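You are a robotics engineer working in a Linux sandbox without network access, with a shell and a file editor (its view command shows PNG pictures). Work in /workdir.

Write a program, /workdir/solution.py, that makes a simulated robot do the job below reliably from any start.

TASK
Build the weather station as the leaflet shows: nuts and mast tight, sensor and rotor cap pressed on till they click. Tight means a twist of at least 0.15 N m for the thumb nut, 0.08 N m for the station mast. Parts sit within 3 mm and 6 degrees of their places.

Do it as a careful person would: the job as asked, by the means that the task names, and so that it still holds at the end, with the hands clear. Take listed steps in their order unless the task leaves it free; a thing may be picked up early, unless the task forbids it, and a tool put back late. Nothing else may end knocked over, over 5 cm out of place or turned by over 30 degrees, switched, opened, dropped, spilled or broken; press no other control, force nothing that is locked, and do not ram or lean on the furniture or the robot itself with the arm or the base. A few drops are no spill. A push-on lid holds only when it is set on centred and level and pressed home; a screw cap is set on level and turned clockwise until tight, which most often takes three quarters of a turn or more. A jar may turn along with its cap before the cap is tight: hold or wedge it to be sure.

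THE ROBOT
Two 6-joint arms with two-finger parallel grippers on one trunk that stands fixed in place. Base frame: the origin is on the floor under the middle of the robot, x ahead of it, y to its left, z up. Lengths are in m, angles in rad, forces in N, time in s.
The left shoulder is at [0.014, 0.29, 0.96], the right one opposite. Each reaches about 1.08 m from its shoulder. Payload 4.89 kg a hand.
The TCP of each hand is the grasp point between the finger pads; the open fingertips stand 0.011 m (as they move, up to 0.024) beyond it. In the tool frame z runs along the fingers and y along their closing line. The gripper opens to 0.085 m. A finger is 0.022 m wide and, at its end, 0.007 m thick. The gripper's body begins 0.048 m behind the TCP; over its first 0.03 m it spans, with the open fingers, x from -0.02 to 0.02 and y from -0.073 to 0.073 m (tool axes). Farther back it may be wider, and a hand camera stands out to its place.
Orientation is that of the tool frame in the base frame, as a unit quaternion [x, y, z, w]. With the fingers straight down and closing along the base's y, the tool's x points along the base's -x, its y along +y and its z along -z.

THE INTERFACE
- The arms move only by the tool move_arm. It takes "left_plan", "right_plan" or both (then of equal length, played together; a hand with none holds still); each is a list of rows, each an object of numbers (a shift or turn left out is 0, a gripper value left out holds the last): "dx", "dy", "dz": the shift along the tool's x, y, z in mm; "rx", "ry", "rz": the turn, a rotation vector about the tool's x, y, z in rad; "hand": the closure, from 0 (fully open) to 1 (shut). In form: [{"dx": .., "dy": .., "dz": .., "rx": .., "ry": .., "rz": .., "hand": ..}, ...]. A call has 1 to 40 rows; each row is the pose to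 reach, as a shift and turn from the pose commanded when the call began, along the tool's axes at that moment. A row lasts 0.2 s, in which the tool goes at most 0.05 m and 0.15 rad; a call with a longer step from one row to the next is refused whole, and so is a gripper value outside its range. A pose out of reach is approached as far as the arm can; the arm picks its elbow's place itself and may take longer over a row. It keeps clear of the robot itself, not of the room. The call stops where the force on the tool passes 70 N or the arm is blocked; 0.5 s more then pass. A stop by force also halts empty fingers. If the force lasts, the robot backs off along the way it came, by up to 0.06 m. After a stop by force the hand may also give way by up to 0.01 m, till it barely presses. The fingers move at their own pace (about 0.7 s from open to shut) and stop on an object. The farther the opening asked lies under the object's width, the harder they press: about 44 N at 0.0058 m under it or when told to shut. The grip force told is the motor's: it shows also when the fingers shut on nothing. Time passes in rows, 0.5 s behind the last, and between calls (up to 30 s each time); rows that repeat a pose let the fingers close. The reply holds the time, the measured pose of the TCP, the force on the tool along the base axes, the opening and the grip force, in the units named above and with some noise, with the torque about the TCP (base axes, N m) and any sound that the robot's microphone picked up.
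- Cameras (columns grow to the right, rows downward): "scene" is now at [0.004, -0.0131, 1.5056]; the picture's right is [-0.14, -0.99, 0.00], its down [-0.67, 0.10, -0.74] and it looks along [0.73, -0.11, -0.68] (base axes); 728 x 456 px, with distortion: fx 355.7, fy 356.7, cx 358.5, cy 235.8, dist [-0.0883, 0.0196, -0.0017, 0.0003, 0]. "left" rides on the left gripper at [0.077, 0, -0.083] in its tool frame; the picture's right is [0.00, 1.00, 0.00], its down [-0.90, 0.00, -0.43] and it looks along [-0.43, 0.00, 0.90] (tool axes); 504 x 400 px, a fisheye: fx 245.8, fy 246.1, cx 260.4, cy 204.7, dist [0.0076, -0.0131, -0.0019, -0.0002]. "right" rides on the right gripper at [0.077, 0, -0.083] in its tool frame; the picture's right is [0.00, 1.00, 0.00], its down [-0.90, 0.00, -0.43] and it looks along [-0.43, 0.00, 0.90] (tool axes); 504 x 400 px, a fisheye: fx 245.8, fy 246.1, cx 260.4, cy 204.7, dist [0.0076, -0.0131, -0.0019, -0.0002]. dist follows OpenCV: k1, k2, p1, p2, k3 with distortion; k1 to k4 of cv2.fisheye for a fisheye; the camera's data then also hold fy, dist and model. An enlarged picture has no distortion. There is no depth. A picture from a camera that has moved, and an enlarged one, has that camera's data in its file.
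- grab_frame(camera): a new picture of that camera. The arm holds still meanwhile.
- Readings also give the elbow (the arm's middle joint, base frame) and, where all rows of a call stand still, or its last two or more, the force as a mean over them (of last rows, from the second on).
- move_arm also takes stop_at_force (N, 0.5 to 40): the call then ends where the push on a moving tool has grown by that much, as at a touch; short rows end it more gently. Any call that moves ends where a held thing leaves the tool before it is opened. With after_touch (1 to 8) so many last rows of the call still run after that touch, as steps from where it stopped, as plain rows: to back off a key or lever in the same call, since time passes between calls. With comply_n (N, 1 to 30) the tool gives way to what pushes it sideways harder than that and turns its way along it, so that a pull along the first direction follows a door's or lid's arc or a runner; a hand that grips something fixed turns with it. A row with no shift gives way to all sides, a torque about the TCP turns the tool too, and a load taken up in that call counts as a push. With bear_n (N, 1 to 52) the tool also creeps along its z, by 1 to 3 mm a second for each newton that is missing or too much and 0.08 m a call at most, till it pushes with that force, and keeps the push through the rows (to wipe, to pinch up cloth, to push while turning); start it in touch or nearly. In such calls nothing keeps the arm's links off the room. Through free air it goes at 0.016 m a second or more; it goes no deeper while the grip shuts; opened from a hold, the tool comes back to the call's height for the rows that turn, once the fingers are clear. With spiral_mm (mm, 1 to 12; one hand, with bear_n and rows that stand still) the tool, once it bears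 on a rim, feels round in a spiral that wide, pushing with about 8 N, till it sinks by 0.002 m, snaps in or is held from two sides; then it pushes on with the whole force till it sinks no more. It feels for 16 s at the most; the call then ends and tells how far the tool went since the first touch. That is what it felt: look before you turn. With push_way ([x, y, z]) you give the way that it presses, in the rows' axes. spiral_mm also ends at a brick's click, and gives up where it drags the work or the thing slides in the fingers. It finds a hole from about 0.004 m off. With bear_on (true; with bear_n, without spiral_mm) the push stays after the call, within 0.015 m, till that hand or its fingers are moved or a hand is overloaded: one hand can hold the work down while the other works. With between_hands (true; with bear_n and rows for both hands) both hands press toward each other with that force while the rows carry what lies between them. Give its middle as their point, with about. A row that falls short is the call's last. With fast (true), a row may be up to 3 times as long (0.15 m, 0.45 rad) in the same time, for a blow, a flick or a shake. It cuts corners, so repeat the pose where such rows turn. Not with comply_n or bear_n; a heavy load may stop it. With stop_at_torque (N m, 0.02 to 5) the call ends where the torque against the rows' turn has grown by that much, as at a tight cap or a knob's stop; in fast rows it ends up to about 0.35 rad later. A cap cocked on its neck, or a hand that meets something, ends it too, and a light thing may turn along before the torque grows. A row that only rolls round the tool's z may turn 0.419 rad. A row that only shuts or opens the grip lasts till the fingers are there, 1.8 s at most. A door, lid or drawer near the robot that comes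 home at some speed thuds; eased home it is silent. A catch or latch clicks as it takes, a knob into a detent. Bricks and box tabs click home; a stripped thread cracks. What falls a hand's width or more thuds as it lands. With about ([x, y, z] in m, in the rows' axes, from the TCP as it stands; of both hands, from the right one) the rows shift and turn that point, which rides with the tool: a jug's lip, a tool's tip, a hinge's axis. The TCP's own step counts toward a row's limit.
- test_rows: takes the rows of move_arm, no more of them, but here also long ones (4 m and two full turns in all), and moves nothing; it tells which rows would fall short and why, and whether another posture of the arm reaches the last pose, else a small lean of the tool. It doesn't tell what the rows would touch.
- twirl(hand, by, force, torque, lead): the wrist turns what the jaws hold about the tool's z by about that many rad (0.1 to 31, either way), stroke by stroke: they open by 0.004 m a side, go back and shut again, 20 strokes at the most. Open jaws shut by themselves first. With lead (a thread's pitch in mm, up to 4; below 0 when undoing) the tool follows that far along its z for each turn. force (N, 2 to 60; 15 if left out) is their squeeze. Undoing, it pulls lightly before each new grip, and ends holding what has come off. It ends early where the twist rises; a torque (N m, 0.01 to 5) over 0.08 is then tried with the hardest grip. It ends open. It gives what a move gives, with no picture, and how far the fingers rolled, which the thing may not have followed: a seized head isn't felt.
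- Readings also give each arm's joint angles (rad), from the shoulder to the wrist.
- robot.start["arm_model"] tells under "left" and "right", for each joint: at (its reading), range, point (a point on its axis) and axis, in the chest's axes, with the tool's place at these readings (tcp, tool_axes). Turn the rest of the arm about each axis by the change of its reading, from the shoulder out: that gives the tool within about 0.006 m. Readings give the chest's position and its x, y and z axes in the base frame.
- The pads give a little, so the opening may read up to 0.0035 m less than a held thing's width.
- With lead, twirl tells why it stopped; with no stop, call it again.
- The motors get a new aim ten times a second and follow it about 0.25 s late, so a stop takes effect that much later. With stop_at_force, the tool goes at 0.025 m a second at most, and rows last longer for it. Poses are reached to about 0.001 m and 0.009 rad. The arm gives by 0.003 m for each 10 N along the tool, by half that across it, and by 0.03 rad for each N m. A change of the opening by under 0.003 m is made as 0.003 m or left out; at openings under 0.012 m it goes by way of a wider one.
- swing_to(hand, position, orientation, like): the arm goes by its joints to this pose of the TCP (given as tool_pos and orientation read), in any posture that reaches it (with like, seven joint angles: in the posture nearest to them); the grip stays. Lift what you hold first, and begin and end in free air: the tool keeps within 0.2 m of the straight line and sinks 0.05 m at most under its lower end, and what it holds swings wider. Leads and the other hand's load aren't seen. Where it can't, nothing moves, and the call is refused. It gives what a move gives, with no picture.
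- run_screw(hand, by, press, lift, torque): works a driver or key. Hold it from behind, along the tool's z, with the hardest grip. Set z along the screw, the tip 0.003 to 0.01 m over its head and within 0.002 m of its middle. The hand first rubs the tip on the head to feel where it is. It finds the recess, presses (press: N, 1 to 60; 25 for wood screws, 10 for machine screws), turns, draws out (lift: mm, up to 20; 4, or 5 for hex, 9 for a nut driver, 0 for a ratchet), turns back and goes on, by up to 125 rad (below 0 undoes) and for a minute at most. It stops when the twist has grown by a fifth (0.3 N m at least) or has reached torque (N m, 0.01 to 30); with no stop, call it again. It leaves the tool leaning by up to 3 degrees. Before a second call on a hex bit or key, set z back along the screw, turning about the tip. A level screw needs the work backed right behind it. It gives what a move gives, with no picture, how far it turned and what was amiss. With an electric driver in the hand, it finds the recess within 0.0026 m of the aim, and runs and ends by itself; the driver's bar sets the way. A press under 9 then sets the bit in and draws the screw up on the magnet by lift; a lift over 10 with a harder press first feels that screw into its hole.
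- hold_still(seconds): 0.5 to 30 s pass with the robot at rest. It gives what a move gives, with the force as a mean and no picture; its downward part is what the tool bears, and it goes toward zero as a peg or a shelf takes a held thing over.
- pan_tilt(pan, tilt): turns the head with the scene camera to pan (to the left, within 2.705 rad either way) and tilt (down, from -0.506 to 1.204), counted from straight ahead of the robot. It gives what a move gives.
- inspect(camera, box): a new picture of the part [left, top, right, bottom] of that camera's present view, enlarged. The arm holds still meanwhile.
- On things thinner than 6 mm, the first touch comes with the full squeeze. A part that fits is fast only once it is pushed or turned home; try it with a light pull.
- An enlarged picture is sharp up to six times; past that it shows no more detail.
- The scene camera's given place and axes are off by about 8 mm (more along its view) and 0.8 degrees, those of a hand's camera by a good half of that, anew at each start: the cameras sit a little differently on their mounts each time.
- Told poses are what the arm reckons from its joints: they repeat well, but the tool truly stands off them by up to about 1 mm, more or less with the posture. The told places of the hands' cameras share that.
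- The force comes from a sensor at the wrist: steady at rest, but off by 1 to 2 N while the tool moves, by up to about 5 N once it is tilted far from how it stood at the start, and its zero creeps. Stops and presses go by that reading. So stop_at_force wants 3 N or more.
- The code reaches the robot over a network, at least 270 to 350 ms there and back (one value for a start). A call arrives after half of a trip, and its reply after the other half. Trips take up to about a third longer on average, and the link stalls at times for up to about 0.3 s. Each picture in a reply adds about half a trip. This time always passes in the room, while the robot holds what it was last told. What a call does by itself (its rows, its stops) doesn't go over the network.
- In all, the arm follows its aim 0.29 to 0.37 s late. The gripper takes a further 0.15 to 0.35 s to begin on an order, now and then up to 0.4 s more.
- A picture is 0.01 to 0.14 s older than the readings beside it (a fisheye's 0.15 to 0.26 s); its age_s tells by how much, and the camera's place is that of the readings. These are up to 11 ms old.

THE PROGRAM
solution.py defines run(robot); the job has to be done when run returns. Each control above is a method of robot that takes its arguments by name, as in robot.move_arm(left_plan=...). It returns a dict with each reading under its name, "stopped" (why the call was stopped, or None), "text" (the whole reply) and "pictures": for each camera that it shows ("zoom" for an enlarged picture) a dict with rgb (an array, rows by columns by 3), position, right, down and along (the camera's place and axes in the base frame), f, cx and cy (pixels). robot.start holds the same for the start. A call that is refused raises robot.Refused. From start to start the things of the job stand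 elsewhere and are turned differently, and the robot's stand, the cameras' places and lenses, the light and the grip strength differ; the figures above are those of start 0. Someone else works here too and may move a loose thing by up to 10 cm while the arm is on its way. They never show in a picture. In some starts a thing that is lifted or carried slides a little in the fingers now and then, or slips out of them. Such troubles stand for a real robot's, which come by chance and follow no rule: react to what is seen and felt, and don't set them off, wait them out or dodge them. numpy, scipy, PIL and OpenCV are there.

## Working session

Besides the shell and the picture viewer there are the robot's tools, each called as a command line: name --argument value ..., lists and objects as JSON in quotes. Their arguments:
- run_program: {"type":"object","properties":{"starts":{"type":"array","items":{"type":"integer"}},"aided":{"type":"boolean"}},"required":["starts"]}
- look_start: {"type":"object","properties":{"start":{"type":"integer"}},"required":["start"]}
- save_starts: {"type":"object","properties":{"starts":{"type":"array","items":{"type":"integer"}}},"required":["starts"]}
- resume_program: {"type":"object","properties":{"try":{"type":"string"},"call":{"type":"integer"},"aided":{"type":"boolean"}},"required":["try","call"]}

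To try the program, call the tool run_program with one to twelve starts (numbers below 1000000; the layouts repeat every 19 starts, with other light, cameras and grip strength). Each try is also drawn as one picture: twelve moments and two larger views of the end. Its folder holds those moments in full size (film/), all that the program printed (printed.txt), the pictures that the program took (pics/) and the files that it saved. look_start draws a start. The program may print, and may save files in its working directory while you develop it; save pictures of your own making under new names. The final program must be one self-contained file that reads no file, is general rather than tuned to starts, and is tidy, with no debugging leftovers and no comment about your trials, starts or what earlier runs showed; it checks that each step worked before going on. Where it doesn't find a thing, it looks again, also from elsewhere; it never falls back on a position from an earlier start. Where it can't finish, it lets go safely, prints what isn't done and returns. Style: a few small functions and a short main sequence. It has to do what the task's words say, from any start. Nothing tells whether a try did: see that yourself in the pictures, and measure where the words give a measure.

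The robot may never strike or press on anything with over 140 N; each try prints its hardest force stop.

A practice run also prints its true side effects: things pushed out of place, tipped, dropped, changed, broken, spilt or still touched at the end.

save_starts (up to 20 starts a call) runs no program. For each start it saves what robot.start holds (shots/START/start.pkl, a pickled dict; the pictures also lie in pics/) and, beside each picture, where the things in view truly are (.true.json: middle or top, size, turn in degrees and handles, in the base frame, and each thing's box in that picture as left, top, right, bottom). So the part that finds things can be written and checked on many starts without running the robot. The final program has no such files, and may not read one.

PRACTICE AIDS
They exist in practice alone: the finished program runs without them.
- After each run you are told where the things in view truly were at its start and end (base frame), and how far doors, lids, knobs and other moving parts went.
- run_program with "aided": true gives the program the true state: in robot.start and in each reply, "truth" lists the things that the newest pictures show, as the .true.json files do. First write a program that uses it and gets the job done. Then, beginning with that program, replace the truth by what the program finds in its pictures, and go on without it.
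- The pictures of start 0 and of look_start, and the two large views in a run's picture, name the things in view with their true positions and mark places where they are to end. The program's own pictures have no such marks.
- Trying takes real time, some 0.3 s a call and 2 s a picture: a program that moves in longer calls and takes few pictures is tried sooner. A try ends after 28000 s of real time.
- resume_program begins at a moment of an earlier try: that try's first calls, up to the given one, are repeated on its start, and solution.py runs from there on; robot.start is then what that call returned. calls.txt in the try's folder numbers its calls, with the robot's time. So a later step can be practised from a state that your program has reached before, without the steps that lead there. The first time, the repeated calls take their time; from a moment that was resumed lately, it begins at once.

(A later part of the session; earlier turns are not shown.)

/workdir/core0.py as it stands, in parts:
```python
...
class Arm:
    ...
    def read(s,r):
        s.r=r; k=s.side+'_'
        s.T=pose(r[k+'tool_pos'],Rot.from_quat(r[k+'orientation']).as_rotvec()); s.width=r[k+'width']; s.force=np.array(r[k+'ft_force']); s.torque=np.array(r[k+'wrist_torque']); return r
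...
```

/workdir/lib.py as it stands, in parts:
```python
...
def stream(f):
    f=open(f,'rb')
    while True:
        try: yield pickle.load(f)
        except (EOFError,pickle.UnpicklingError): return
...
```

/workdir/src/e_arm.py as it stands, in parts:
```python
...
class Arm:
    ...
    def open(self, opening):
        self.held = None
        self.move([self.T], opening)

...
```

run_program --starts '[193,194,196,198,199,200,202,204,206,207]'

```text
start 193: the program ran to its end; ended at 1975 s after 650 calls; force stops 0; side effects: none; picture: runs/028_start193/film.png
truly, at the start (base frame, m): station foot middle [0.868, -0.176, 0.802], turned -86.0 degrees; shield louvre middle [0.695, 0.046, 0.747], turned 89.0 degrees; shield louvre middle [0.702, -0.136, 0.747], turned 161.0 degrees; shield roof middle [0.878, 0.022, 0.753], turned -98.0 degrees; shield spacer middle [0.629, 0.264, 0.748], turned 3.0 degrees; shield spacer middle [0.941, -0.003, 0.748], turned -137.0 degrees; shield spacer middle [0.817, -0.034, 0.748], turned -82.0 degrees; shield spacer middle [0.78, -0.056, 0.748], turned -132.0 degrees; shield spacer middle [0.642, 0.299, 0.748], turned -126.0 degrees; shield spacer middle [0.985, -0.001, 0.748], turned 46.0 degrees; wind vane middle [0.967, -0.525, 0.754], turned 150.0 degrees; spindle collar middle [0.741, -0.245, 0.749], turned 12.0 degrees; rotor hub middle [0.653, -0.293, 0.748], turned 162.0 degrees; wind cup middle [0.728, -0.578, 0.747], turned 70.0 degrees; wind cup middle [0.961, -0.219, 0.747], turned -95.0 degrees; wind cup middle [0.952, -0.395, 0.747], turned -175.0 degrees
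truly, at the end (base frame, m): station foot middle [0.684, -0.12, 0.802], turned -85.0 degrees; shield louvre middle [0.684, -0.12, 0.802], turned 95.0 degrees; shield louvre middle [0.684, -0.121, 0.821], turned 95.0 degrees; shield roof middle [0.683, -0.12, 0.846], turned -85.0 degrees; shield spacer middle [0.681, -0.083, 0.836], turned -16.0 degrees; shield spacer middle [0.681, -0.082, 0.817], turned -141.0 degrees; shield spacer middle [0.687, -0.158, 0.836], turned -140.0 degrees; shield spacer middle [0.688, -0.158, 0.817], turned 43.0 degrees; wind vane middle [0.682, -0.106, 0.913], turned -86.0 degrees; spindle collar middle [0.683, -0.12, 0.926], turned 9.0 degrees; rotor hub middle [0.683, -0.12, 0.943], turned 153.0 degrees; wind cup middle [0.648, -0.098, 0.954], turned 153.0 degrees; wind cup middle [0.682, -0.161, 0.954], turned -87.0 degrees; wind cup middle [0.72, -0.101, 0.954], turned 33.0 degrees; air sensor middle [0.684, -0.12, 0.807], turned 165.0 degrees; thumb nut middle [0.687, -0.158, 0.854], turned 24.0 degrees
The weather station is built.
calls 650 t 1975 cpu 112 mem 258

start 194: the program ran to its end; ended at 1893 s after 607 calls; force stops 0; side effects: none; picture: runs/028_start194/film.png
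truly, at the start (base frame, m): station foot middle [0.961, -0.161, 0.802], turned 131.0 degrees; shield louvre middle [0.748, -0.016, 0.747], turned -75.0 degrees; shield louvre middle [0.868, 0.054, 0.747], turned -70.0 degrees; shield roof middle [0.985, 0.161, 0.753], turned -100.0 degrees; shield spacer middle [0.963, 0.347, 0.748], turned 68.0 degrees; shield spacer middle [0.697, 0.237, 0.748], turned -50.0 degrees; shield spacer middle [0.822, -0.149, 0.748], turned 93.0 degrees; shield spacer middle [0.76, 0.16, 0.756], turned -5.0 degrees; shield spacer middle [0.682, 0.076, 0.748], turned 74.0 degrees; shield spacer middle [0.973, 0.04, 0.748], turned -39.0 degrees; wind vane middle [0.737, -0.353, 0.756], turned -178.0 degrees; spindle collar middle [0.734, -0.262, 0.749], turned -63.0 degrees; rotor hub middle [0.777, -0.62, 0.748], turned -62.0 degrees; wind cup middle [0.723, -0.496, 0.748], turned -62.0 degrees; wind cup middle [0.962, -0.429, 0.747], turned -153.0 degrees; wind cup middle [0.923, -0.476, 0.753], turned -177.0 degrees
truly, at the end (base frame, m): station foot middle [0.73, -0.076, 0.802], turned -94.0 degrees; shield louvre middle [0.73, -0.076, 0.802], turned -93.0 degrees; shield louvre middle [0.731, -0.076, 0.821], turned -93.0 degrees; shield roof middle [0.729, -0.075, 0.846], turned -94.0 degrees; shield spacer middle [0.728, -0.113, 0.836], turned 66.0 degrees; shield spacer middle [0.733, -0.038, 0.836], turned -45.0 degrees; shield spacer middle [0.732, -0.037, 0.798], turned 105.0 degrees; shield spacer middle [0.733, -0.038, 0.817], turned 16.0 degrees; shield spacer middle [0.728, -0.113, 0.798], turned 61.0 degrees; shield spacer middle [0.728, -0.113, 0.817], turned -58.0 degrees; wind vane middle [0.73, -0.062,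 0.913], turned -93.0 degrees; spindle collar middle [0.729, -0.076, 0.926], turned -76.0 degrees; rotor hub middle [0.73, -0.076, 0.943], turned 27.0 degrees; wind cup middle [0.723, -0.117, 0.954], turned -93.0 degrees; wind cup middle [0.768, -0.06, 0.954], turned 27.0 degrees; wind cup middle [0.697, -0.05, 0.954], turned 147.0 degrees
The weather station is built.
calls 607 t 1893 cpu 108 mem 258

start 196: the program ran to its end; ended at 1910 s after 640 calls; force stops 0; side effects: none; picture: runs/028_start196/film.png
truly, at the start (base frame, m): station foot middle [0.821, -0.129, 0.802], turned -88.0 degrees; shield louvre middle [0.706, 0.019, 0.747], turned -99.0 degrees; shield louvre middle [0.79, 0.035, 0.747], turned -90.0 degrees; shield roof middle [0.897, 0.064, 0.753], turned 179.0 degrees; shield spacer middle [0.669, 0.184, 0.748], turned -42.0 degrees; shield spacer middle [0.997, 0.028, 0.748], turned -22.0 degrees; shield spacer middle [0.647, 0.142, 0.748], turned 66.0 degrees; shield spacer middle [0.637, -0.046, 0.748], turned -171.0 degrees; shield spacer middle [0.682, 0.314, 0.748], turned -91.0 degrees; shield spacer middle [0.961, -0.22, 0.748], turned 68.0 degrees; wind vane middle [0.669, -0.374, 0.754], turned -67.0 degrees; spindle collar middle [0.859, -0.371, 0.757], turned 32.0 degrees; rotor hub middle [0.679, -0.523, 0.748], turned -2.0 degrees; wind cup middle [0.66, -0.128, 0.748], turned -153.0 degrees; wind cup middle [0.794, -0.608, 0.748], turned 82.0 degrees; wind cup middle [0.694, -0.248, 0.747], turned -154.0 degrees
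truly, at the end (base frame, m): station foot middle [0.76, -0.03, 0.802], turned 115.0 degrees; shield louvre middle [0.761, -0.031, 0.802], turned -66.0 degrees; shield louvre middle [0.76, -0.03, 0.821], turned -65.0 degrees; shield roof middle [0.76, -0.031, 0.846], turned 115.0 degrees; shield spacer middle [0.776, -0.065, 0.817], turned -21.0 degrees; shield spacer middle [0.744, 0.005, 0.817], turned -22.0 degrees; shield spacer middle [0.744, 0.003, 0.798], turned 43.0 degrees; shield spacer middle [0.776, -0.066, 0.798], turned -178.0 degrees; shield spacer middle [0.744, 0.004, 0.836], turned -77.0 degrees; wind vane middle [0.766, -0.043, 0.913], turned 116.0 degrees; spindle collar middle [0.761, -0.031, 0.926], turned 35.0 degrees; rotor hub middle [0.76, -0.031, 0.943], turned -5.0 degrees; wind cup middle [0.746, 0.008, 0.954], turned 115.0 degrees; wind cup middle [0.801, -0.038, 0.954], turned -5.0 degrees; wind cup middle [0.733, -0.063, 0.954], turned -125.0 degrees; air sensor middle [0.76, -0.03, 0.807], turned -154.0 degrees
The weather station is built.
calls 640 t 1910 cpu 105 mem 266

start 198: the program ran to its end; ended at 1874 s after 616 calls; force stops 0; side effects: none; picture: runs/028_start198/film.png
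truly, at the start (base frame, m): station foot middle [0.84, -0.2, 0.802], turned -90.0 degrees; shield louvre middle [0.677, -0.022, 0.747], turned -103.0 degrees; shield louvre middle [0.688, -0.234, 0.747], turned -177.0 degrees; shield roof middle [0.802, -0.018, 0.753], turned 4.0 degrees; shield spacer middle [0.61, 0.017, 0.748], turned 163.0 degrees; shield spacer middle [0.687, 0.152, 0.748], turned -95.0 degrees; shield spacer middle [0.772, 0.107, 0.756], turned 39.0 degrees; shield spacer middle [0.686, 0.077, 0.748], turned -12.0 degrees; shield spacer middle [0.992, -0.119, 0.748], turned -156.0 degrees; shield spacer middle [0.744, -0.111, 0.748], turned -161.0 degrees; wind vane middle [0.995, -0.229, 0.754], turned -106.0 degrees; spindle collar middle [0.792, -0.51, 0.757], turned -1.0 degrees; rotor hub middle [0.887, -0.718, 0.748], turned -131.0 degrees; wind cup middle [0.66, -0.512, 0.748], turned 97.0 degrees; wind cup middle [0.714, -0.336, 0.748], turned -150.0 degrees; wind cup middle [0.954, -0.581, 0.747], turned -22.0 degrees
truly, at the end (base frame, m): station foot middle [0.76, -0.016, 0.802], turned 180.0 degrees; shield louvre middle [0.761, -0.015, 0.821], turned -1.0 degrees; shield louvre middle [0.76, -0.015, 0.802], turned 180.0 degrees; shield roof middle [0.761, -0.016, 0.846], turned 0.0 degrees; shield spacer middle [0.722, -0.015, 0.817], turned 170.0 degrees; shield spacer middle [0.798, -0.016, 0.836], turned -110.0 degrees; shield spacer middle [0.799, -0.016, 0.817], turned 42.0 degrees; shield spacer middle [0.722, -0.015, 0.798], turned -28.0 degrees; shield spacer middle [0.723, -0.015, 0.836], turned -161.0 degrees; shield spacer middle [0.799, -0.016, 0.798], turned -172.0 degrees; wind vane middle [0.775, -0.016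, 0.913], turned 180.0 degrees; spindle collar middle [0.761, -0.016, 0.926], turned 101.0 degrees; rotor hub middle [0.761, -0.016, 0.943], turned -62.0 degrees; wind cup middle [0.777, -0.055, 0.954], turned -62.0 degrees; wind cup middle [0.72, -0.01, 0.954], turned 178.0 degrees; wind cup middle [0.786, 0.017, 0.954], turned 58.0 degrees
The weather station is built.
calls 616 t 1874 cpu 108 mem 267

start 199: the program ran to its end; ended at 1920 s after 633 calls; force stops 0; side effects: none; picture: runs/028_start199/film.png
truly, at the start (base frame, m): station foot middle [0.887, -0.15, 0.802], turned -91.0 degrees; shield louvre middle [0.697, 0.037, 0.747], turned -73.0 degrees; shield louvre middle [0.804, 0.021, 0.747], turned -86.0 degrees; shield roof middle [1.006, 0.126, 0.753], turned 35.0 degrees; shield spacer middle [0.636, 0.146, 0.748], turned 21.0 degrees; shield spacer middle [0.891, 0.186, 0.748], turned -129.0 degrees; shield spacer middle [0.74, 0.174, 0.756], turned 56.0 degrees; shield spacer middle [0.66, 0.229, 0.748], turned -147.0 degrees; shield spacer middle [0.669, 0.304, 0.748], turned 17.0 degrees; shield spacer middle [0.817, 0.187, 0.756], turned 147.0 degrees; wind vane middle [0.929, -0.34, 0.762], turned 135.0 degrees; spindle collar middle [0.915, -0.523, 0.757], turned -97.0 degrees; rotor hub middle [0.731, -0.223, 0.748], turned -13.0 degrees; wind cup middle [0.721, -0.636, 0.747], turned -59.0 degrees; wind cup middle [0.637, -0.208, 0.747], turned -71.0 degrees; wind cup middle [0.664, -0.487, 0.748], turned -83.0 degrees
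truly, at the end (base frame, m): station foot middle [0.684, -0.06, 0.802], turned -90.0 degrees; shield louvre middle [0.684, -0.061, 0.821], turned -90.0 degrees; shield louvre middle [0.683, -0.061, 0.802], turned -90.0 degrees; shield roof middle [0.684, -0.06, 0.846], turned -90.0 degrees; shield spacer middle [0.684, -0.023, 0.798], turned 16.0 degrees; shield spacer middle [0.684, -0.022, 0.836], turned -142.0 degrees; shield spacer middle [0.684, -0.098, 0.798], turned 42.0 degrees; shield spacer middle [0.684, -0.098, 0.817], turned -157.0 degrees; shield spacer middle [0.684, -0.098, 0.836], turned 24.0 degrees; shield spacer middle [0.684, -0.022, 0.817], turned 114.0 degrees; wind vane middle [0.684, -0.046, 0.913], turned -89.0 degrees; spindle collar middle [0.684, -0.06, 0.926], turned -84.0 degrees; rotor hub middle [0.684, -0.06, 0.943], turned 29.0 degrees; wind cup middle [0.651, -0.035, 0.954], turned 149.0 degrees; wind cup middle [0.68, -0.101, 0.954], turned -91.0 degrees; wind cup middle [0.722, -0.043, 0.954], turned 29.0 degrees
The weather station is built.
calls 633 t 1920 cpu 111 mem 267

start 200: the program ran to its end; ended at 1874 s after 614 calls; force stops 0; side effects: none; picture: runs/028_start200/film.png
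truly, at the start (base frame, m): station foot middle [0.812, -0.129, 0.802], turned 7.0 degrees; shield louvre middle [0.731, 0.028, 0.747], turned 109.0 degrees; shield louvre middle [0.854, 0.031, 0.747], turned 89.0 degrees; shield roof middle [0.986, 0.102, 0.753], turned -35.0 degrees; shield spacer middle [0.647, 0.174, 0.748], turned 20.0 degrees; shield spacer middle [0.706, 0.306, 0.748], turned -174.0 degrees; shield spacer middle [0.681, 0.131, 0.748], turned -57.0 degrees; shield spacer middle [0.713, 0.172, 0.756], turned 142.0 degrees; shield spacer middle [0.631, 0.137, 0.748], turned -49.0 degrees; shield spacer middle [0.781, -0.227, 0.748], turned 112.0 degrees; wind vane middle [0.974, -0.273, 0.754], turned 44.0 degrees; spindle collar middle [0.944, -0.51, 0.749], turned 109.0 degrees; rotor hub middle [0.735, -0.372, 0.756], turned 93.0 degrees; wind cup middle [0.691, -0.55, 0.747], turned -166.0 degrees; wind cup middle [0.635, -0.188, 0.748], turned -93.0 degrees; wind cup middle [0.688, -0.455, 0.747], turned 145.0 degrees
truly, at the end (base frame, m): station foot middle [0.713, -0.045, 0.802], turned 7.0 degrees; shield louvre middle [0.714, -0.045, 0.821], turned -173.0 degrees; shield louvre middle [0.713, -0.046, 0.802], turned 7.0 degrees; shield roof middle [0.713, -0.046, 0.846], turned 7.0 degrees; shield spacer middle [0.676, -0.05, 0.836], turned 0.0 degrees; shield spacer middle [0.751, -0.041, 0.836], turned -144.0 degrees; shield spacer middle [0.675, -0.05, 0.798], turned -57.0 degrees; shield spacer middle [0.75, -0.041, 0.817], turned 136.0 degrees; shield spacer middle [0.676, -0.051, 0.817], turned -43.0 degrees; shield spacer middle [0.751, -0.041, 0.798], turned 126.0 degrees; wind vane middle [0.699, -0.048, 0.913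], turned 7.0 degrees; spindle collar middle [0.713, -0.046, 0.926], turned 121.0 degrees; rotor hub middle [0.713, -0.046, 0.943], turned 127.0 degrees; wind cup middle [0.693, -0.082, 0.954], turned -113.0 degrees; wind cup middle [0.754, -0.045, 0.954], turned 7.0 degrees; wind cup middle [0.692, -0.01, 0.954], turned 127.0 degrees
Trying again: the foot slipped.
The weather station is built.
calls 614 t 1874 cpu 109 mem 267

start 202: the program ran to its end; ended at 2045 s after 684 calls; force stops 0; side effects: none; picture: runs/028_start202/film.png
truly, at the start (base frame, m): station foot middle [0.857, -0.175, 0.802], turned 168.0 degrees; shield louvre middle [0.685, 0.04, 0.747], turned -88.0 degrees; shield louvre middle [0.782, 0.005, 0.747], turned -72.0 degrees; shield roof middle [0.873, 0.043, 0.753], turned -94.0 degrees; shield spacer middle [0.957, -0.004, 0.748], turned 84.0 degrees; shield spacer middle [0.916, 0.203, 0.748], turned 96.0 degrees; shield spacer middle [0.846, 0.134, 0.756], turned 92.0 degrees; shield spacer middle [0.938, 0.266, 0.748], turned -109.0 degrees; shield spacer middle [0.989, 0.217, 0.748], turned 118.0 degrees; shield spacer middle [0.72, -0.237, 0.748], turned -69.0 degrees; wind vane middle [0.663, -0.246, 0.754], turned -96.0 degrees; spindle collar middle [0.783, -0.613, 0.749], turned -143.0 degrees; rotor hub middle [0.904, -0.313, 0.756], turned -65.0 degrees; wind cup middle [0.65, -0.421, 0.747], turned 131.0 degrees; wind cup middle [0.687, -0.051, 0.748], turned 108.0 degrees; wind cup middle [0.776, -0.413, 0.756], turned 105.0 degrees
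truly, at the end (base frame, m): station foot middle [0.715, -0.089, 0.802], turned 168.0 degrees; shield louvre middle [0.715, -0.089, 0.821], turned -12.0 degrees; shield louvre middle [0.714, -0.09, 0.802], turned -12.0 degrees; shield roof middle [0.715, -0.089, 0.846], turned -12.0 degrees; shield spacer middle [0.751, -0.097, 0.817], turned 104.0 degrees; shield spacer middle [0.678, -0.081, 0.798], turned 91.0 degrees; shield spacer middle [0.752, -0.097, 0.836], turned -119.0 degrees; shield spacer middle [0.678, -0.081, 0.817], turned 98.0 degrees; shield spacer middle [0.751, -0.097, 0.798], turned -51.0 degrees; wind vane middle [0.729, -0.092, 0.913], turned 167.0 degrees; spindle collar middle [0.715, -0.089, 0.926], turned -128.0 degrees; rotor hub middle [0.715, -0.089, 0.943], turned -73.0 degrees; wind cup middle [0.724, -0.13, 0.954], turned -73.0 degrees; wind cup middle [0.746, -0.062, 0.954], turned 47.0 degrees; wind cup middle [0.676, -0.076, 0.954], turned 167.0 degrees; air sensor middle [0.715, -0.089, 0.807], turned -103.0 degrees
Trying again: the spacer was not between the fingers.
The weather station is built.
calls 684 t 2045 cpu 123 mem 258

start 204: the program ran to its end; ended at 2088 s after 659 calls; force stops 0; side effects: none; picture: runs/028_start204/film.png
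truly, at the start (base frame, m): station foot middle [0.839, -0.07, 0.802], turned 83.0 degrees; shield louvre middle [0.673, 0.037, 0.747], turned -98.0 degrees; shield louvre middle [0.979, -0.072, 0.747], turned 95.0 degrees; shield roof middle [1.067, 0.1, 0.753], turned -70.0 degrees; shield spacer middle [0.811, 0.068, 0.748], turned -169.0 degrees; shield spacer middle [0.93, 0.065, 0.748], turned -53.0 degrees; shield spacer middle [0.744, 0.024, 0.748], turned 172.0 degrees; shield spacer middle [0.873, 0.073, 0.748], turned -22.0 degrees; shield spacer middle [0.831, 0.186, 0.756], turned 152.0 degrees; shield spacer middle [0.734, -0.061, 0.748], turned 48.0 degrees; wind vane middle [0.973, -0.229, 0.754], turned 115.0 degrees; spindle collar middle [0.733, -0.253, 0.749], turned 17.0 degrees; rotor hub middle [0.689, -0.187, 0.748], turned -128.0 degrees; wind cup middle [0.857, -0.291, 0.747], turned -164.0 degrees; wind cup middle [0.649, -0.375, 0.748], turned 82.0 degrees; wind cup middle [0.772, -0.215, 0.747], turned -91.0 degrees
truly, at the end (base frame, m): station foot middle [0.701, 0.045, 0.802], turned -7.0 degrees; shield louvre middle [0.702, 0.044, 0.821], turned -7.0 degrees; shield louvre middle [0.701, 0.045, 0.802], turned 173.0 degrees; shield roof middle [0.7, 0.044, 0.846], turned -7.0 degrees; shield spacer middle [0.739, 0.04, 0.798], turned -166.0 degrees; shield spacer middle [0.663, 0.049, 0.836], turned -47.0 degrees; shield spacer middle [0.663, 0.049, 0.817], turned -19.0 degrees; shield spacer middle [0.739, 0.04, 0.817], turned 134.0 degrees; shield spacer middle [0.664, 0.049, 0.798], turned 42.0 degrees; wind vane middle [0.686, 0.046, 0.913], turned -7.0 degrees; spindle collar middle [0.7, 0.044, 0.926], turned 23.0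 degrees; rotor hub middle [0.7, 0.044, 0.943], turned -126.0 degrees; wind cup middle [0.673, 0.013, 0.954], turned -126.0 degrees; wind cup middle [0.687, 0.083, 0.954], turned 114.0 degrees; wind cup middle [0.741, 0.036, 0.954], turned -6.0 degrees; air sensor middle [0.701, 0.045, 0.807], turned -98.0 degrees
Trying again: the cup was not between the fingers.
Trying again: the cup was not between the fingers.
The weather station is built.
calls 659 t 2088 cpu 121 mem 257

start 206: the program ran to its end; ended at 2025 s after 666 calls; force stops 0; side effects: none; picture: runs/028_start206/film.png
truly, at the start (base frame, m): station foot middle [0.79, -0.235, 0.802], turned 13.0 degrees; shield louvre middle [0.737, -0.077, 0.747], turned -82.0 degrees; shield louvre middle [0.869, -0.087, 0.747], turned 150.0 degrees; shield roof middle [1.009, 0.029, 0.753], turned 93.0 degrees; shield spacer middle [0.94, 0.014, 0.747], turned -159.0 degrees; shield spacer middle [0.948, 0.211, 0.748], turned 86.0 degrees; shield spacer middle [0.837, 0.004, 0.747], turned 176.0 degrees; shield spacer middle [0.886, 0.053, 0.756], turned 151.0 degrees; shield spacer middle [0.841, 0.21, 0.748], turned 124.0 degrees; shield spacer middle [0.889, 0.103, 0.756], turned -92.0 degrees; wind vane middle [0.998, -0.35, 0.754], turned -111.0 degrees; spindle collar middle [0.763, -0.73, 0.749], turned -96.0 degrees; rotor hub middle [0.9, -0.374, 0.748], turned 122.0 degrees; wind cup middle [0.688, -0.526, 0.747], turned 108.0 degrees; wind cup middle [0.954, -0.694, 0.748], turned -119.0 degrees; wind cup middle [0.799, -0.373, 0.747], turned -56.0 degrees
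truly, at the end (base frame, m): station foot middle [0.746, -0.09, 0.802], turned 103.0 degrees; shield louvre middle [0.746, -0.09, 0.821], turned 102.0 degrees; shield louvre middle [0.746, -0.09, 0.802], turned 103.0 degrees; shield roof middle [0.747, -0.091, 0.846], turned 103.0 degrees; shield spacer middle [0.755, -0.127, 0.817], turned 65.0 degrees; shield spacer middle [0.755, -0.128, 0.836], turned 66.0 degrees; shield spacer middle [0.738, -0.053, 0.836], turned -116.0 degrees; shield spacer middle [0.755, -0.127, 0.798], turned 144.0 degrees; shield spacer middle [0.739, -0.053, 0.817], turned 104.0 degrees; shield spacer middle [0.737, -0.053, 0.798], turned -98.0 degrees; wind vane middle [0.75, -0.104, 0.913], turned 102.0 degrees; spindle collar middle [0.747, -0.091, 0.926], turned -88.0 degrees; rotor hub middle [0.747, -0.09, 0.943], turned 102.0 degrees; wind cup middle [0.714, -0.115, 0.954], turned -138.0 degrees; wind cup middle [0.785, -0.107, 0.954], turned -18.0 degrees; wind cup middle [0.742, -0.049, 0.954], turned 102.0 degrees
The weather station is built.
calls 666 t 2024 cpu 125 mem 257

start 207: the program ran to its end; ended at 2032 s after 643 calls; force stops 0; side effects: none; picture: runs/028_start207/film.png
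truly, at the start (base frame, m): station foot middle [0.849, -0.197, 0.802], turned -92.0 degrees; shield louvre middle [0.693, 0.003, 0.747], turned -82.0 degrees; shield louvre middle [0.691, -0.154, 0.747], turned 34.0 degrees; shield roof middle [0.899, -0.029, 0.753], turned 44.0 degrees; shield spacer middle [0.789, 0.039, 0.748], turned 29.0 degrees; shield spacer middle [0.983, 0.26, 0.748], turned -73.0 degrees; shield spacer middle [0.656, 0.289, 0.748], turned -27.0 degrees; shield spacer middle [0.824, 0.186, 0.756], turned 21.0 degrees; shield spacer middle [0.904, 0.159, 0.748], turned -65.0 degrees; shield spacer middle [0.84, 0.068, 0.747], turned -167.0 degrees; wind vane middle [1.004, -0.454, 0.754], turned -101.0 degrees; spindle collar middle [0.875, -0.537, 0.757], turned 82.0 degrees; rotor hub middle [0.919, -0.353, 0.748], turned -22.0 degrees; wind cup middle [0.791, -0.631, 0.748], turned 154.0 degrees; wind cup middle [0.691, -0.596, 0.748], turned 77.0 degrees; wind cup middle [0.726, -0.273, 0.748], turned -42.0 degrees
truly, at the end (base frame, m): station foot middle [0.685, -0.12, 0.802], turned -93.0 degrees; shield louvre middle [0.685, -0.12, 0.802], turned -93.0 degrees; shield louvre middle [0.685, -0.121, 0.821], turned 87.0 degrees; shield roof middle [0.685, -0.12, 0.846], turned 87.0 degrees; shield spacer middle [0.687, -0.082, 0.798], turned 45.0 degrees; shield spacer middle [0.683, -0.158, 0.836], turned -70.0 degrees; shield spacer middle [0.687, -0.083, 0.836], turned -24.0 degrees; shield spacer middle [0.686, -0.082, 0.817], turned 20.0 degrees; shield spacer middle [0.683, -0.158, 0.817], turned -96.0 degrees; shield spacer middle [0.683, -0.159, 0.798], turned -160.0 degrees; wind vane middle [0.686, -0.106, 0.913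], turned -93.0 degrees; spindle collar middle [0.686, -0.12, 0.926], turned 98.0 degrees; rotor hub middle [0.686, -0.12, 0.943], turned 26.0 degrees; wind cup middle [0.654, -0.093, 0.954], turned 146.0 degrees; wind cup middle [0.724, -0.105, 0.954], turned 26.0 degrees; wind cup middle [0.679, -0.161, 0.954], turned -94.0 degrees
The weather station is built.
calls 643 t 2032 cpu 108 mem 257
```

```bash
cd /workdir && cat > chk.py <<'E'
"python chk.py BATCH: clicks, torques and contacts of each try"
import sys,glob,re
exec(open('/workdir/lib.py').read())
for d in sorted(glob.glob(f'/workdir/runs/{sys.argv[1]}_*')):
    L=open(d+'/log.txt').read(); calls=[c for c in stream(d+'/rec.pkl') if not isinstance(c[2],str)]
    hs=[c[2] for c in calls if c[0]=='hold_still']; side='left' if re.findall(r"\[twirl (\w+)",L)[-1]=='left' else 'right'
    tz=np.array([r[side+'_wrist_torque'][2] for r in hs]); tz=tz[:len(tz)//3*3].reshape(-1,3).mean(1)
    F=max(norm(c[2].get(s+'_ft_force') or [0]) for c in calls for s in('left','right'))
    print(d[-8:],'snaps',L.count('heard: snap'),'nut stops',L.count('< twirl -> the twist at the wrist rose'),'hard',L.count('< twirl -> it turns too hard'),'mast tz',(tz-tz[0]).round(2).tolist(),'leant',L.count('leant'),'spirals',L.count('spiral_mm'),'maxF',round(F),'relays',L.count('> relay'),'rakes',L.count('> rake'),'refused',L.count('REFUSED'),'noroute',L.count('NO ROUTE'))
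E
python chk.py 028; for s in 202 204; do R=runs/028_start$s; echo == $s; for L in $(grep -n "! take" $R/log.txt | cut -d: -f1); do sed -n $((L-12)),$((L))p $R/log.txt | cut -c1-5,19-210 | sed 's/   */ /g'; done; done; R=runs/028_start200; L=$(grep -n "slipped" $R/log.txt | head -1 | cut -d: -f1); sed -n $((L-6)),$((L+18))p $R/log.txt | cut -c1-5,19-210 | sed 's/   */ /g'
```

```text
start193 snaps 2 nut stops 2 hard 1 mast tz [0.0, 0.07, 0.12, 0.15, 0.24, 0.33] leant 0 spirals 3 maxF 31 relays 3 rakes 0 refused 0 noroute 0
start194 snaps 2 nut stops 2 hard 0 mast tz [0.0, 0.07, 0.1, 0.36] leant 0 spirals 3 maxF 31 relays 2 rakes 0 refused 0 noroute 0
start196 snaps 2 nut stops 2 hard 1 mast tz [0.0, 0.08, 0.08, 0.15, 0.14, 0.04, 0.2, 0.22, 0.11] leant 0 spirals 2 maxF 30 relays 2 rakes 0 refused 0 noroute 0
start198 snaps 2 nut stops 2 hard 0 mast tz [0.0, 0.15, 0.18, 0.28] leant 0 spirals 1 maxF 31 relays 2 rakes 0 refused 0 noroute 0
start199 snaps 2 nut stops 2 hard 1 mast tz [0.0, 0.14, 0.15, 0.28] leant 0 spirals 4 maxF 31 relays 3 rakes 0 refused 0 noroute 0
start200 snaps 2 nut stops 2 hard 1 mast tz [0.0, 0.06, 0.11, 0.29] leant 0 spirals 2 maxF 32 relays 1 rakes 0 refused 0 noroute 0
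start202 snaps 2 nut stops 2 hard 1 mast tz [0.0, 0.12, 0.14, 0.3] leant 0 spirals 5 maxF 32 relays 5 rakes 0 refused 0 noroute 0
start204 snaps 2 nut stops 2 hard 0 mast tz [0.0, 0.17, 0.15, 0.26] leant 0 spirals 1 maxF 32 relays 3 rakes 1 refused 0 noroute 0
start206 snaps 2 nut stops 2 hard 0 mast tz [0.0, 0.16, 0.16, 0.36] leant 0 spirals 3 maxF 32 relays 5 rakes 0 refused 0 noroute 0
start207 snaps 2 nut stops 2 hard 1 mast tz [0.0, 0.09, 0.14, 0.18, 0.12, 0.36] leant 0 spirals 4 maxF 32 relays 3 rakes 0 refused 0 noroute 0
== 202
 195 settle spacer(951.4,-10.9,3.6 up-0.00 c0.58) (v193 v195) moved [0.3, 0.8, -3.8] turn [-0.0, 0.0, -1.2] share 0.34
 195 settle spacer(956.9,2.7,3.0 up-0.00 c0.60) (v193 v195) moved [-0.1, -0.8, -4.5] turn [0.0, -0.0, -0.6] share 0.38
 195 settle spacer(949.1,-3.3,2.2 up-0.00 c0.59) (v193 v195) moved [0.8, 0.2, -5.2] turn [0.0, 0.0, 0.5] share 0.40
 195 settle spacer(962.7,0.4,3.6 up-0.00 c0.60) (v193 v195) moved [-0.9, -0.5, -3.9] turn [-0.0, 0.0, -2.0] share 0.35
 195 locate +spacer(957.0,-5.7,1.1 up1.00 c1.31) -spacer(955.5,-5.2,-0.0 up1.00 c1.12)
 195 < examine -> (spacer(957.0,-5.7,1.1 up1.00 c1.31) (v193 v195))
 195 < find -> (spacer(957.0,-5.7,1.1 up1.00 c1.31) (v193 v195))
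 195 = best_pair (left:22 right:23) (left:81 right:81) -> (right:23 right:81 323)
 195 > take right:23 323 spacer(957.0,-5.7,1.1 up1.00 c1.31) (v193 v195)
 198 settle spacer(956.9,-5.7,1.2 up1.00 c1.31) (v193 v195 v198) moved [-0.0, 0.0, 0.1] turn [0.0, 0.0, -0.0] share 0.68
 200 [move_arm right {'stop_at_force': 5.0}] z=30.6 w=24.8 F=[-0.8, -0.4, -0.1] 
 200 = touch right [945.5,-9.4,30.5 lean0.26] -> 0.21
 202 ! take Mishap('the spacer was not between the fingers')
== 204
 536 settle cup(883.1,-281.3,5.3 up1.00 c0.74) (v534 v536) moved [-0.8, 1.2, -7.2] turn [-0.5, 0.6, 6.2] share 0.31
 536 settle cup(883.2,-284.6,12.4 up-0.96 c0.71) (v534 v536) moved [0.6, -1.8, 4.4] turn [-2.4, 0.0, 5.1] share 0.29
 536 locate +cup(883.7,-286.6,6.8 up0.02 c1.33) -cup(883.4,-285.8,7.0 up-0.01 c1.27)
 536 < examine -> (cup(883.7,-286.6,6.8 up0.02 c1.33) (v534 v536))
 536 < find -> (cup(883.7,-286.6,6.8 up0.02 c1.33) (v534 v536))
 536 = best_pair (left:0 right:54) (left:2 right:2) -> None
 536 = plan_handover cup(883.7,-286.6,6.8 up0.02 c1.33) left:0 right:2 -> None
 536 = plan_handover cup(883.7,-286.6,6.8 up0.02 c1.33) right:54 left:2 -> (988 25 [902.6,-15.3,75.5 lean2.36])
 536 > take right:54 988 cup(883.7,-286.6,6.8 up0.02 c1.33) (v534 v536)
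 538 settle cup(883.6,-286.9,7.0 up0.02 c1.33) (v534 v536 v538) moved [-0.1, -0.2, 0.2] turn [-0.0, -0.0, -0.0] share 0.75
 540 [move_arm right {'stop_at_force': 5.0}] z=36.6 w=41.2 F=[0.6, -0.8, 0.9] 
 540 = touch right [840.6,-295.2,36.8 lean0.08] -> 0.82
 542 ! take Mishap('the cup was not between the fingers')
 590 settle cup(885.7,-289.3,4.8 up0.01 c0.56) (v588 v590) moved [0.3, 0.1, 0.2] turn [-0.5, 2.6, 0.5] share 0.29
 590 settle cup(880.2,-270.6,7.2 up-0.97 c0.72) (v588 v590) moved [0.3, 2.6, -2.5] turn [-1.8, -1.0, 1.2] share 0.28
 590 locate +cup(882.0,-275.9,7.0 up0.02 c1.33) -cup(882.4,-275.8,7.3 up-0.01 c1.30)
 590 < examine -> (cup(882.0,-275.9,7.0 up0.02 c1.33) (v588 v590))
 590 < find -> (cup(882.0,-275.9,7.0 up0.02 c1.33) (v588 v590))
 590 = best_pair (left:0 right:79) (left:2 right:2) -> None
 590 = plan_handover cup(882.0,-275.9,7.0 up0.02 c1.33) left:0 right:2 -> None
 590 = plan_handover cup(882.0,-275.9,7.0 up0.02 c1.33) right:79 left:2 -> (988 25 [902.6,-15.3,75.5 lean2.36])
 590 > take right:79 988 cup(882.0,-275.9,7.0 up0.02 c1.33) (v588 v590)
 592 settle cup(881.9,-276.0,6.9 up0.02 c1.33) (v588 v590 v592) moved [-0.1, -0.0, -0.1] turn [0.0, -0.0, -0.1] share 0.82
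 594 [move_arm right {'stop_at_force': 5.0}] z=37.6 w=42.0 F=[0.6, -1.2, 0.8] 
 594 = touch right [843.2,-296.2,37.0 lean0.07] -> 0.95
 596 ! take Mishap('the cup was not between the fingers')
 92 > take right:174 56 foot(812.6,-129.0,0.0 up1.00 c1.24) (v88 v90)
 94 settle foot(812.7,-129.0,-0.4 up1.00 c1.24) (v88 v90 v94) moved [0.1, 0.1, -0.5] turn [-0.0, -0.0, -0.2] share 0.75
 96 [move_arm right {'stop_at_force': 5.0}] z=53.6 w=52.4 F=[-0.1, 0.3, 0.5] 
 96 = touch right [812.7,-129.0,53.4 lean0.00] -> 0.52
 98 > set_down right [715.0,-45.0,1.0 lean3.14]
 99 [move_arm right {}] z=102.3 w=10.9 F=[0.4, 0.8, 0.2] stopped in row 5 (right hand): the held thing left the tool; the commanded pose is now the measured one
 99 ! set_down Mishap('the foot slipped')
 99 ! carry_foot Mishap('the foot slipped')
 99 ! stand_foot Mishap('the foot slipped')
 99 > survey_round [727.6, -53.9, 850.8]
 101 discover +foot(787.1,-101.8,-0.3 up1.00 c1.29)
 101 > stand_foot 
 101 > find foot
 101 > examine foot(787.1,-101.8,-0.3 up1.00 c1.29)
 105 settle foot(787.2,-102.0,-0.7 up1.00 c1.23) (v103 v105) moved [0.1, 0.0, -0.4] turn [-0.0, -0.0, -0.4] share 0.82
 105 settle foot(789.3,-102.0,0.6 up1.00 c0.41) (v103 v105) moved [-0.6, 0.7, 0.5] turn [-1.1, -4.1, 29.1] share 0.64
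 105 locate +foot(787.2,-102.0,0.0 up1.00 c1.32) -foot(787.1,-101.8,-0.3 up1.00 c1.29)
 105 < examine -> (foot(787.2,-102.0,0.0 up1.00 c1.32) (v103 v105))
 105 < find -> (foot(787.2,-102.0,0.0 up1.00 c1.32) (v103 v105))
 105 = plan_site foot(787.2,-102.0,0.0 up1.00 c1.32) -> ([715.0,-45.0,0.0 lean3.14] ())
 105 > survey_round [715.0, -45.0, 740.0]
 107 = plan_site foot(787.2,-102.0,0.0 up1.00 c1.32) -> ([715.0,-45.0,0.0 lean3.14] ())
 107 > carry_foot foot(787.2,-102.0,0.0 up1.00 c1.32) (v103 v105) [715.0,-45.0,0.0 lean3.14]
 107 = best_pair (left:234 right:180) (left:126 right:126) -> (right:180 right:126 56)
 107 > take right:180 56 foot(787.2,-102.0,0.0 up1.00 c1.32) (v103 v105)
```

View /workdir/runs/028_start204/film.png

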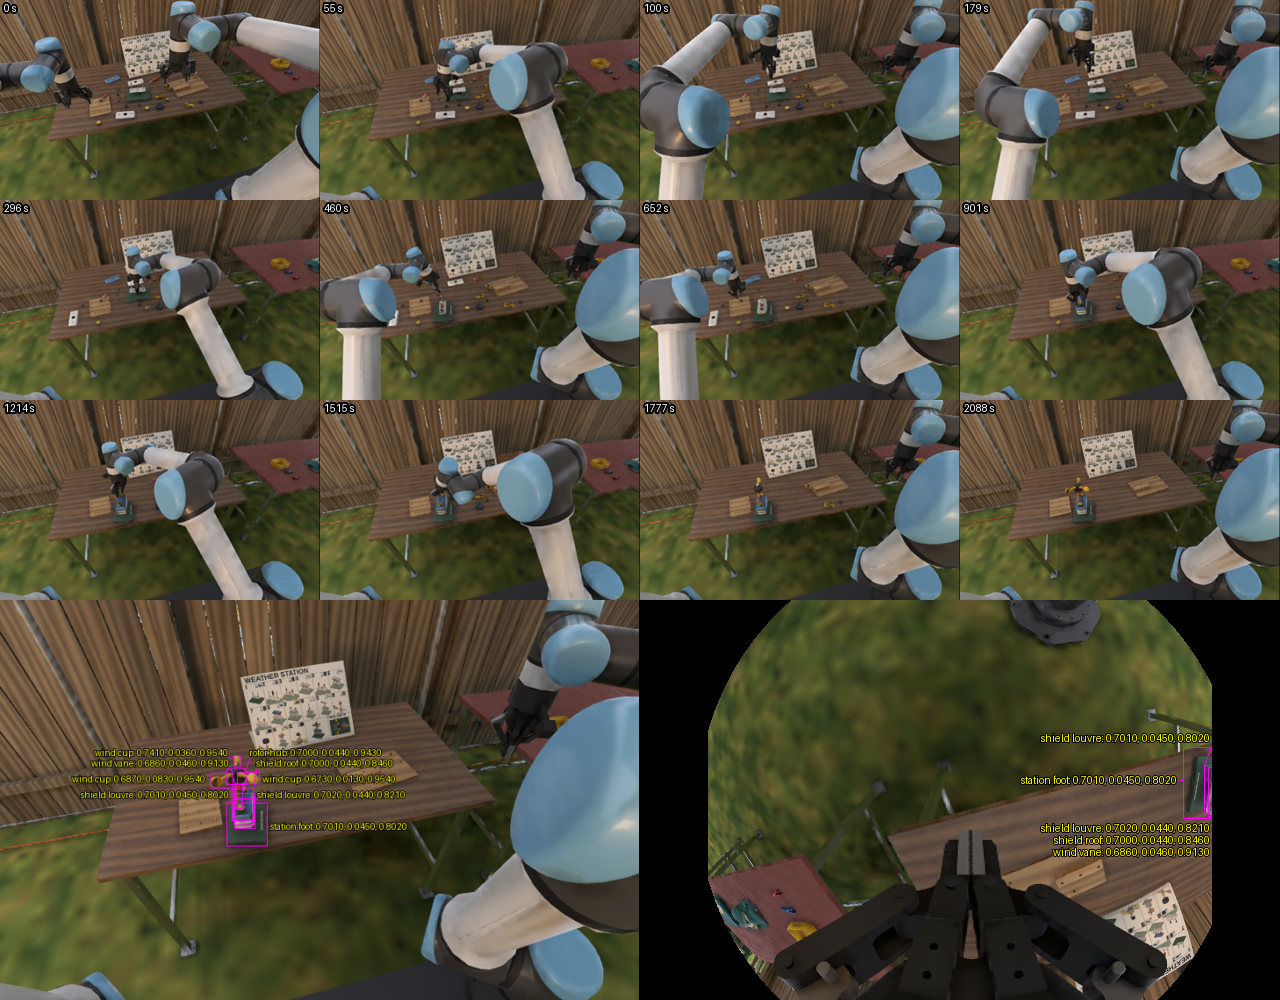

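```bash
cd /workdir; ls; wc -l src/*; cat mk.sh; ls tries 2>/dev/null | tail -20
```

```text
__pycache__
bundle.py
chk.py
core0.py
d1.py
data.py
dev.py
ed.py
exp.py
explib.py
f.sh
lib.py
loc.py
mk.sh
mock.py
mon.sh
mont.py
noroute.pkl
old
pics
replay.py
resume.py
runs
shapefit.py
shots
solution.py
src
start0
t1.py
t12.py
t2.py
t3.py
t4.py
t6.py
tmp
   70 src/a_geometry.py
  182 src/b_shapes.py
  253 src/c_vision.py
  348 src/d_find.py
  266 src/e_arm.py
  215 src/f_plan.py
  271 src/g_hands.py
  294 src/h_job.py
 1899 total
cd /workdir; cat src/[a-z]_*.py ${1:+} > solution.py; [ "$1" = final ] || cat dev.py >> solution.py; python3 -m py_compile solution.py && wc -l solution.py
```

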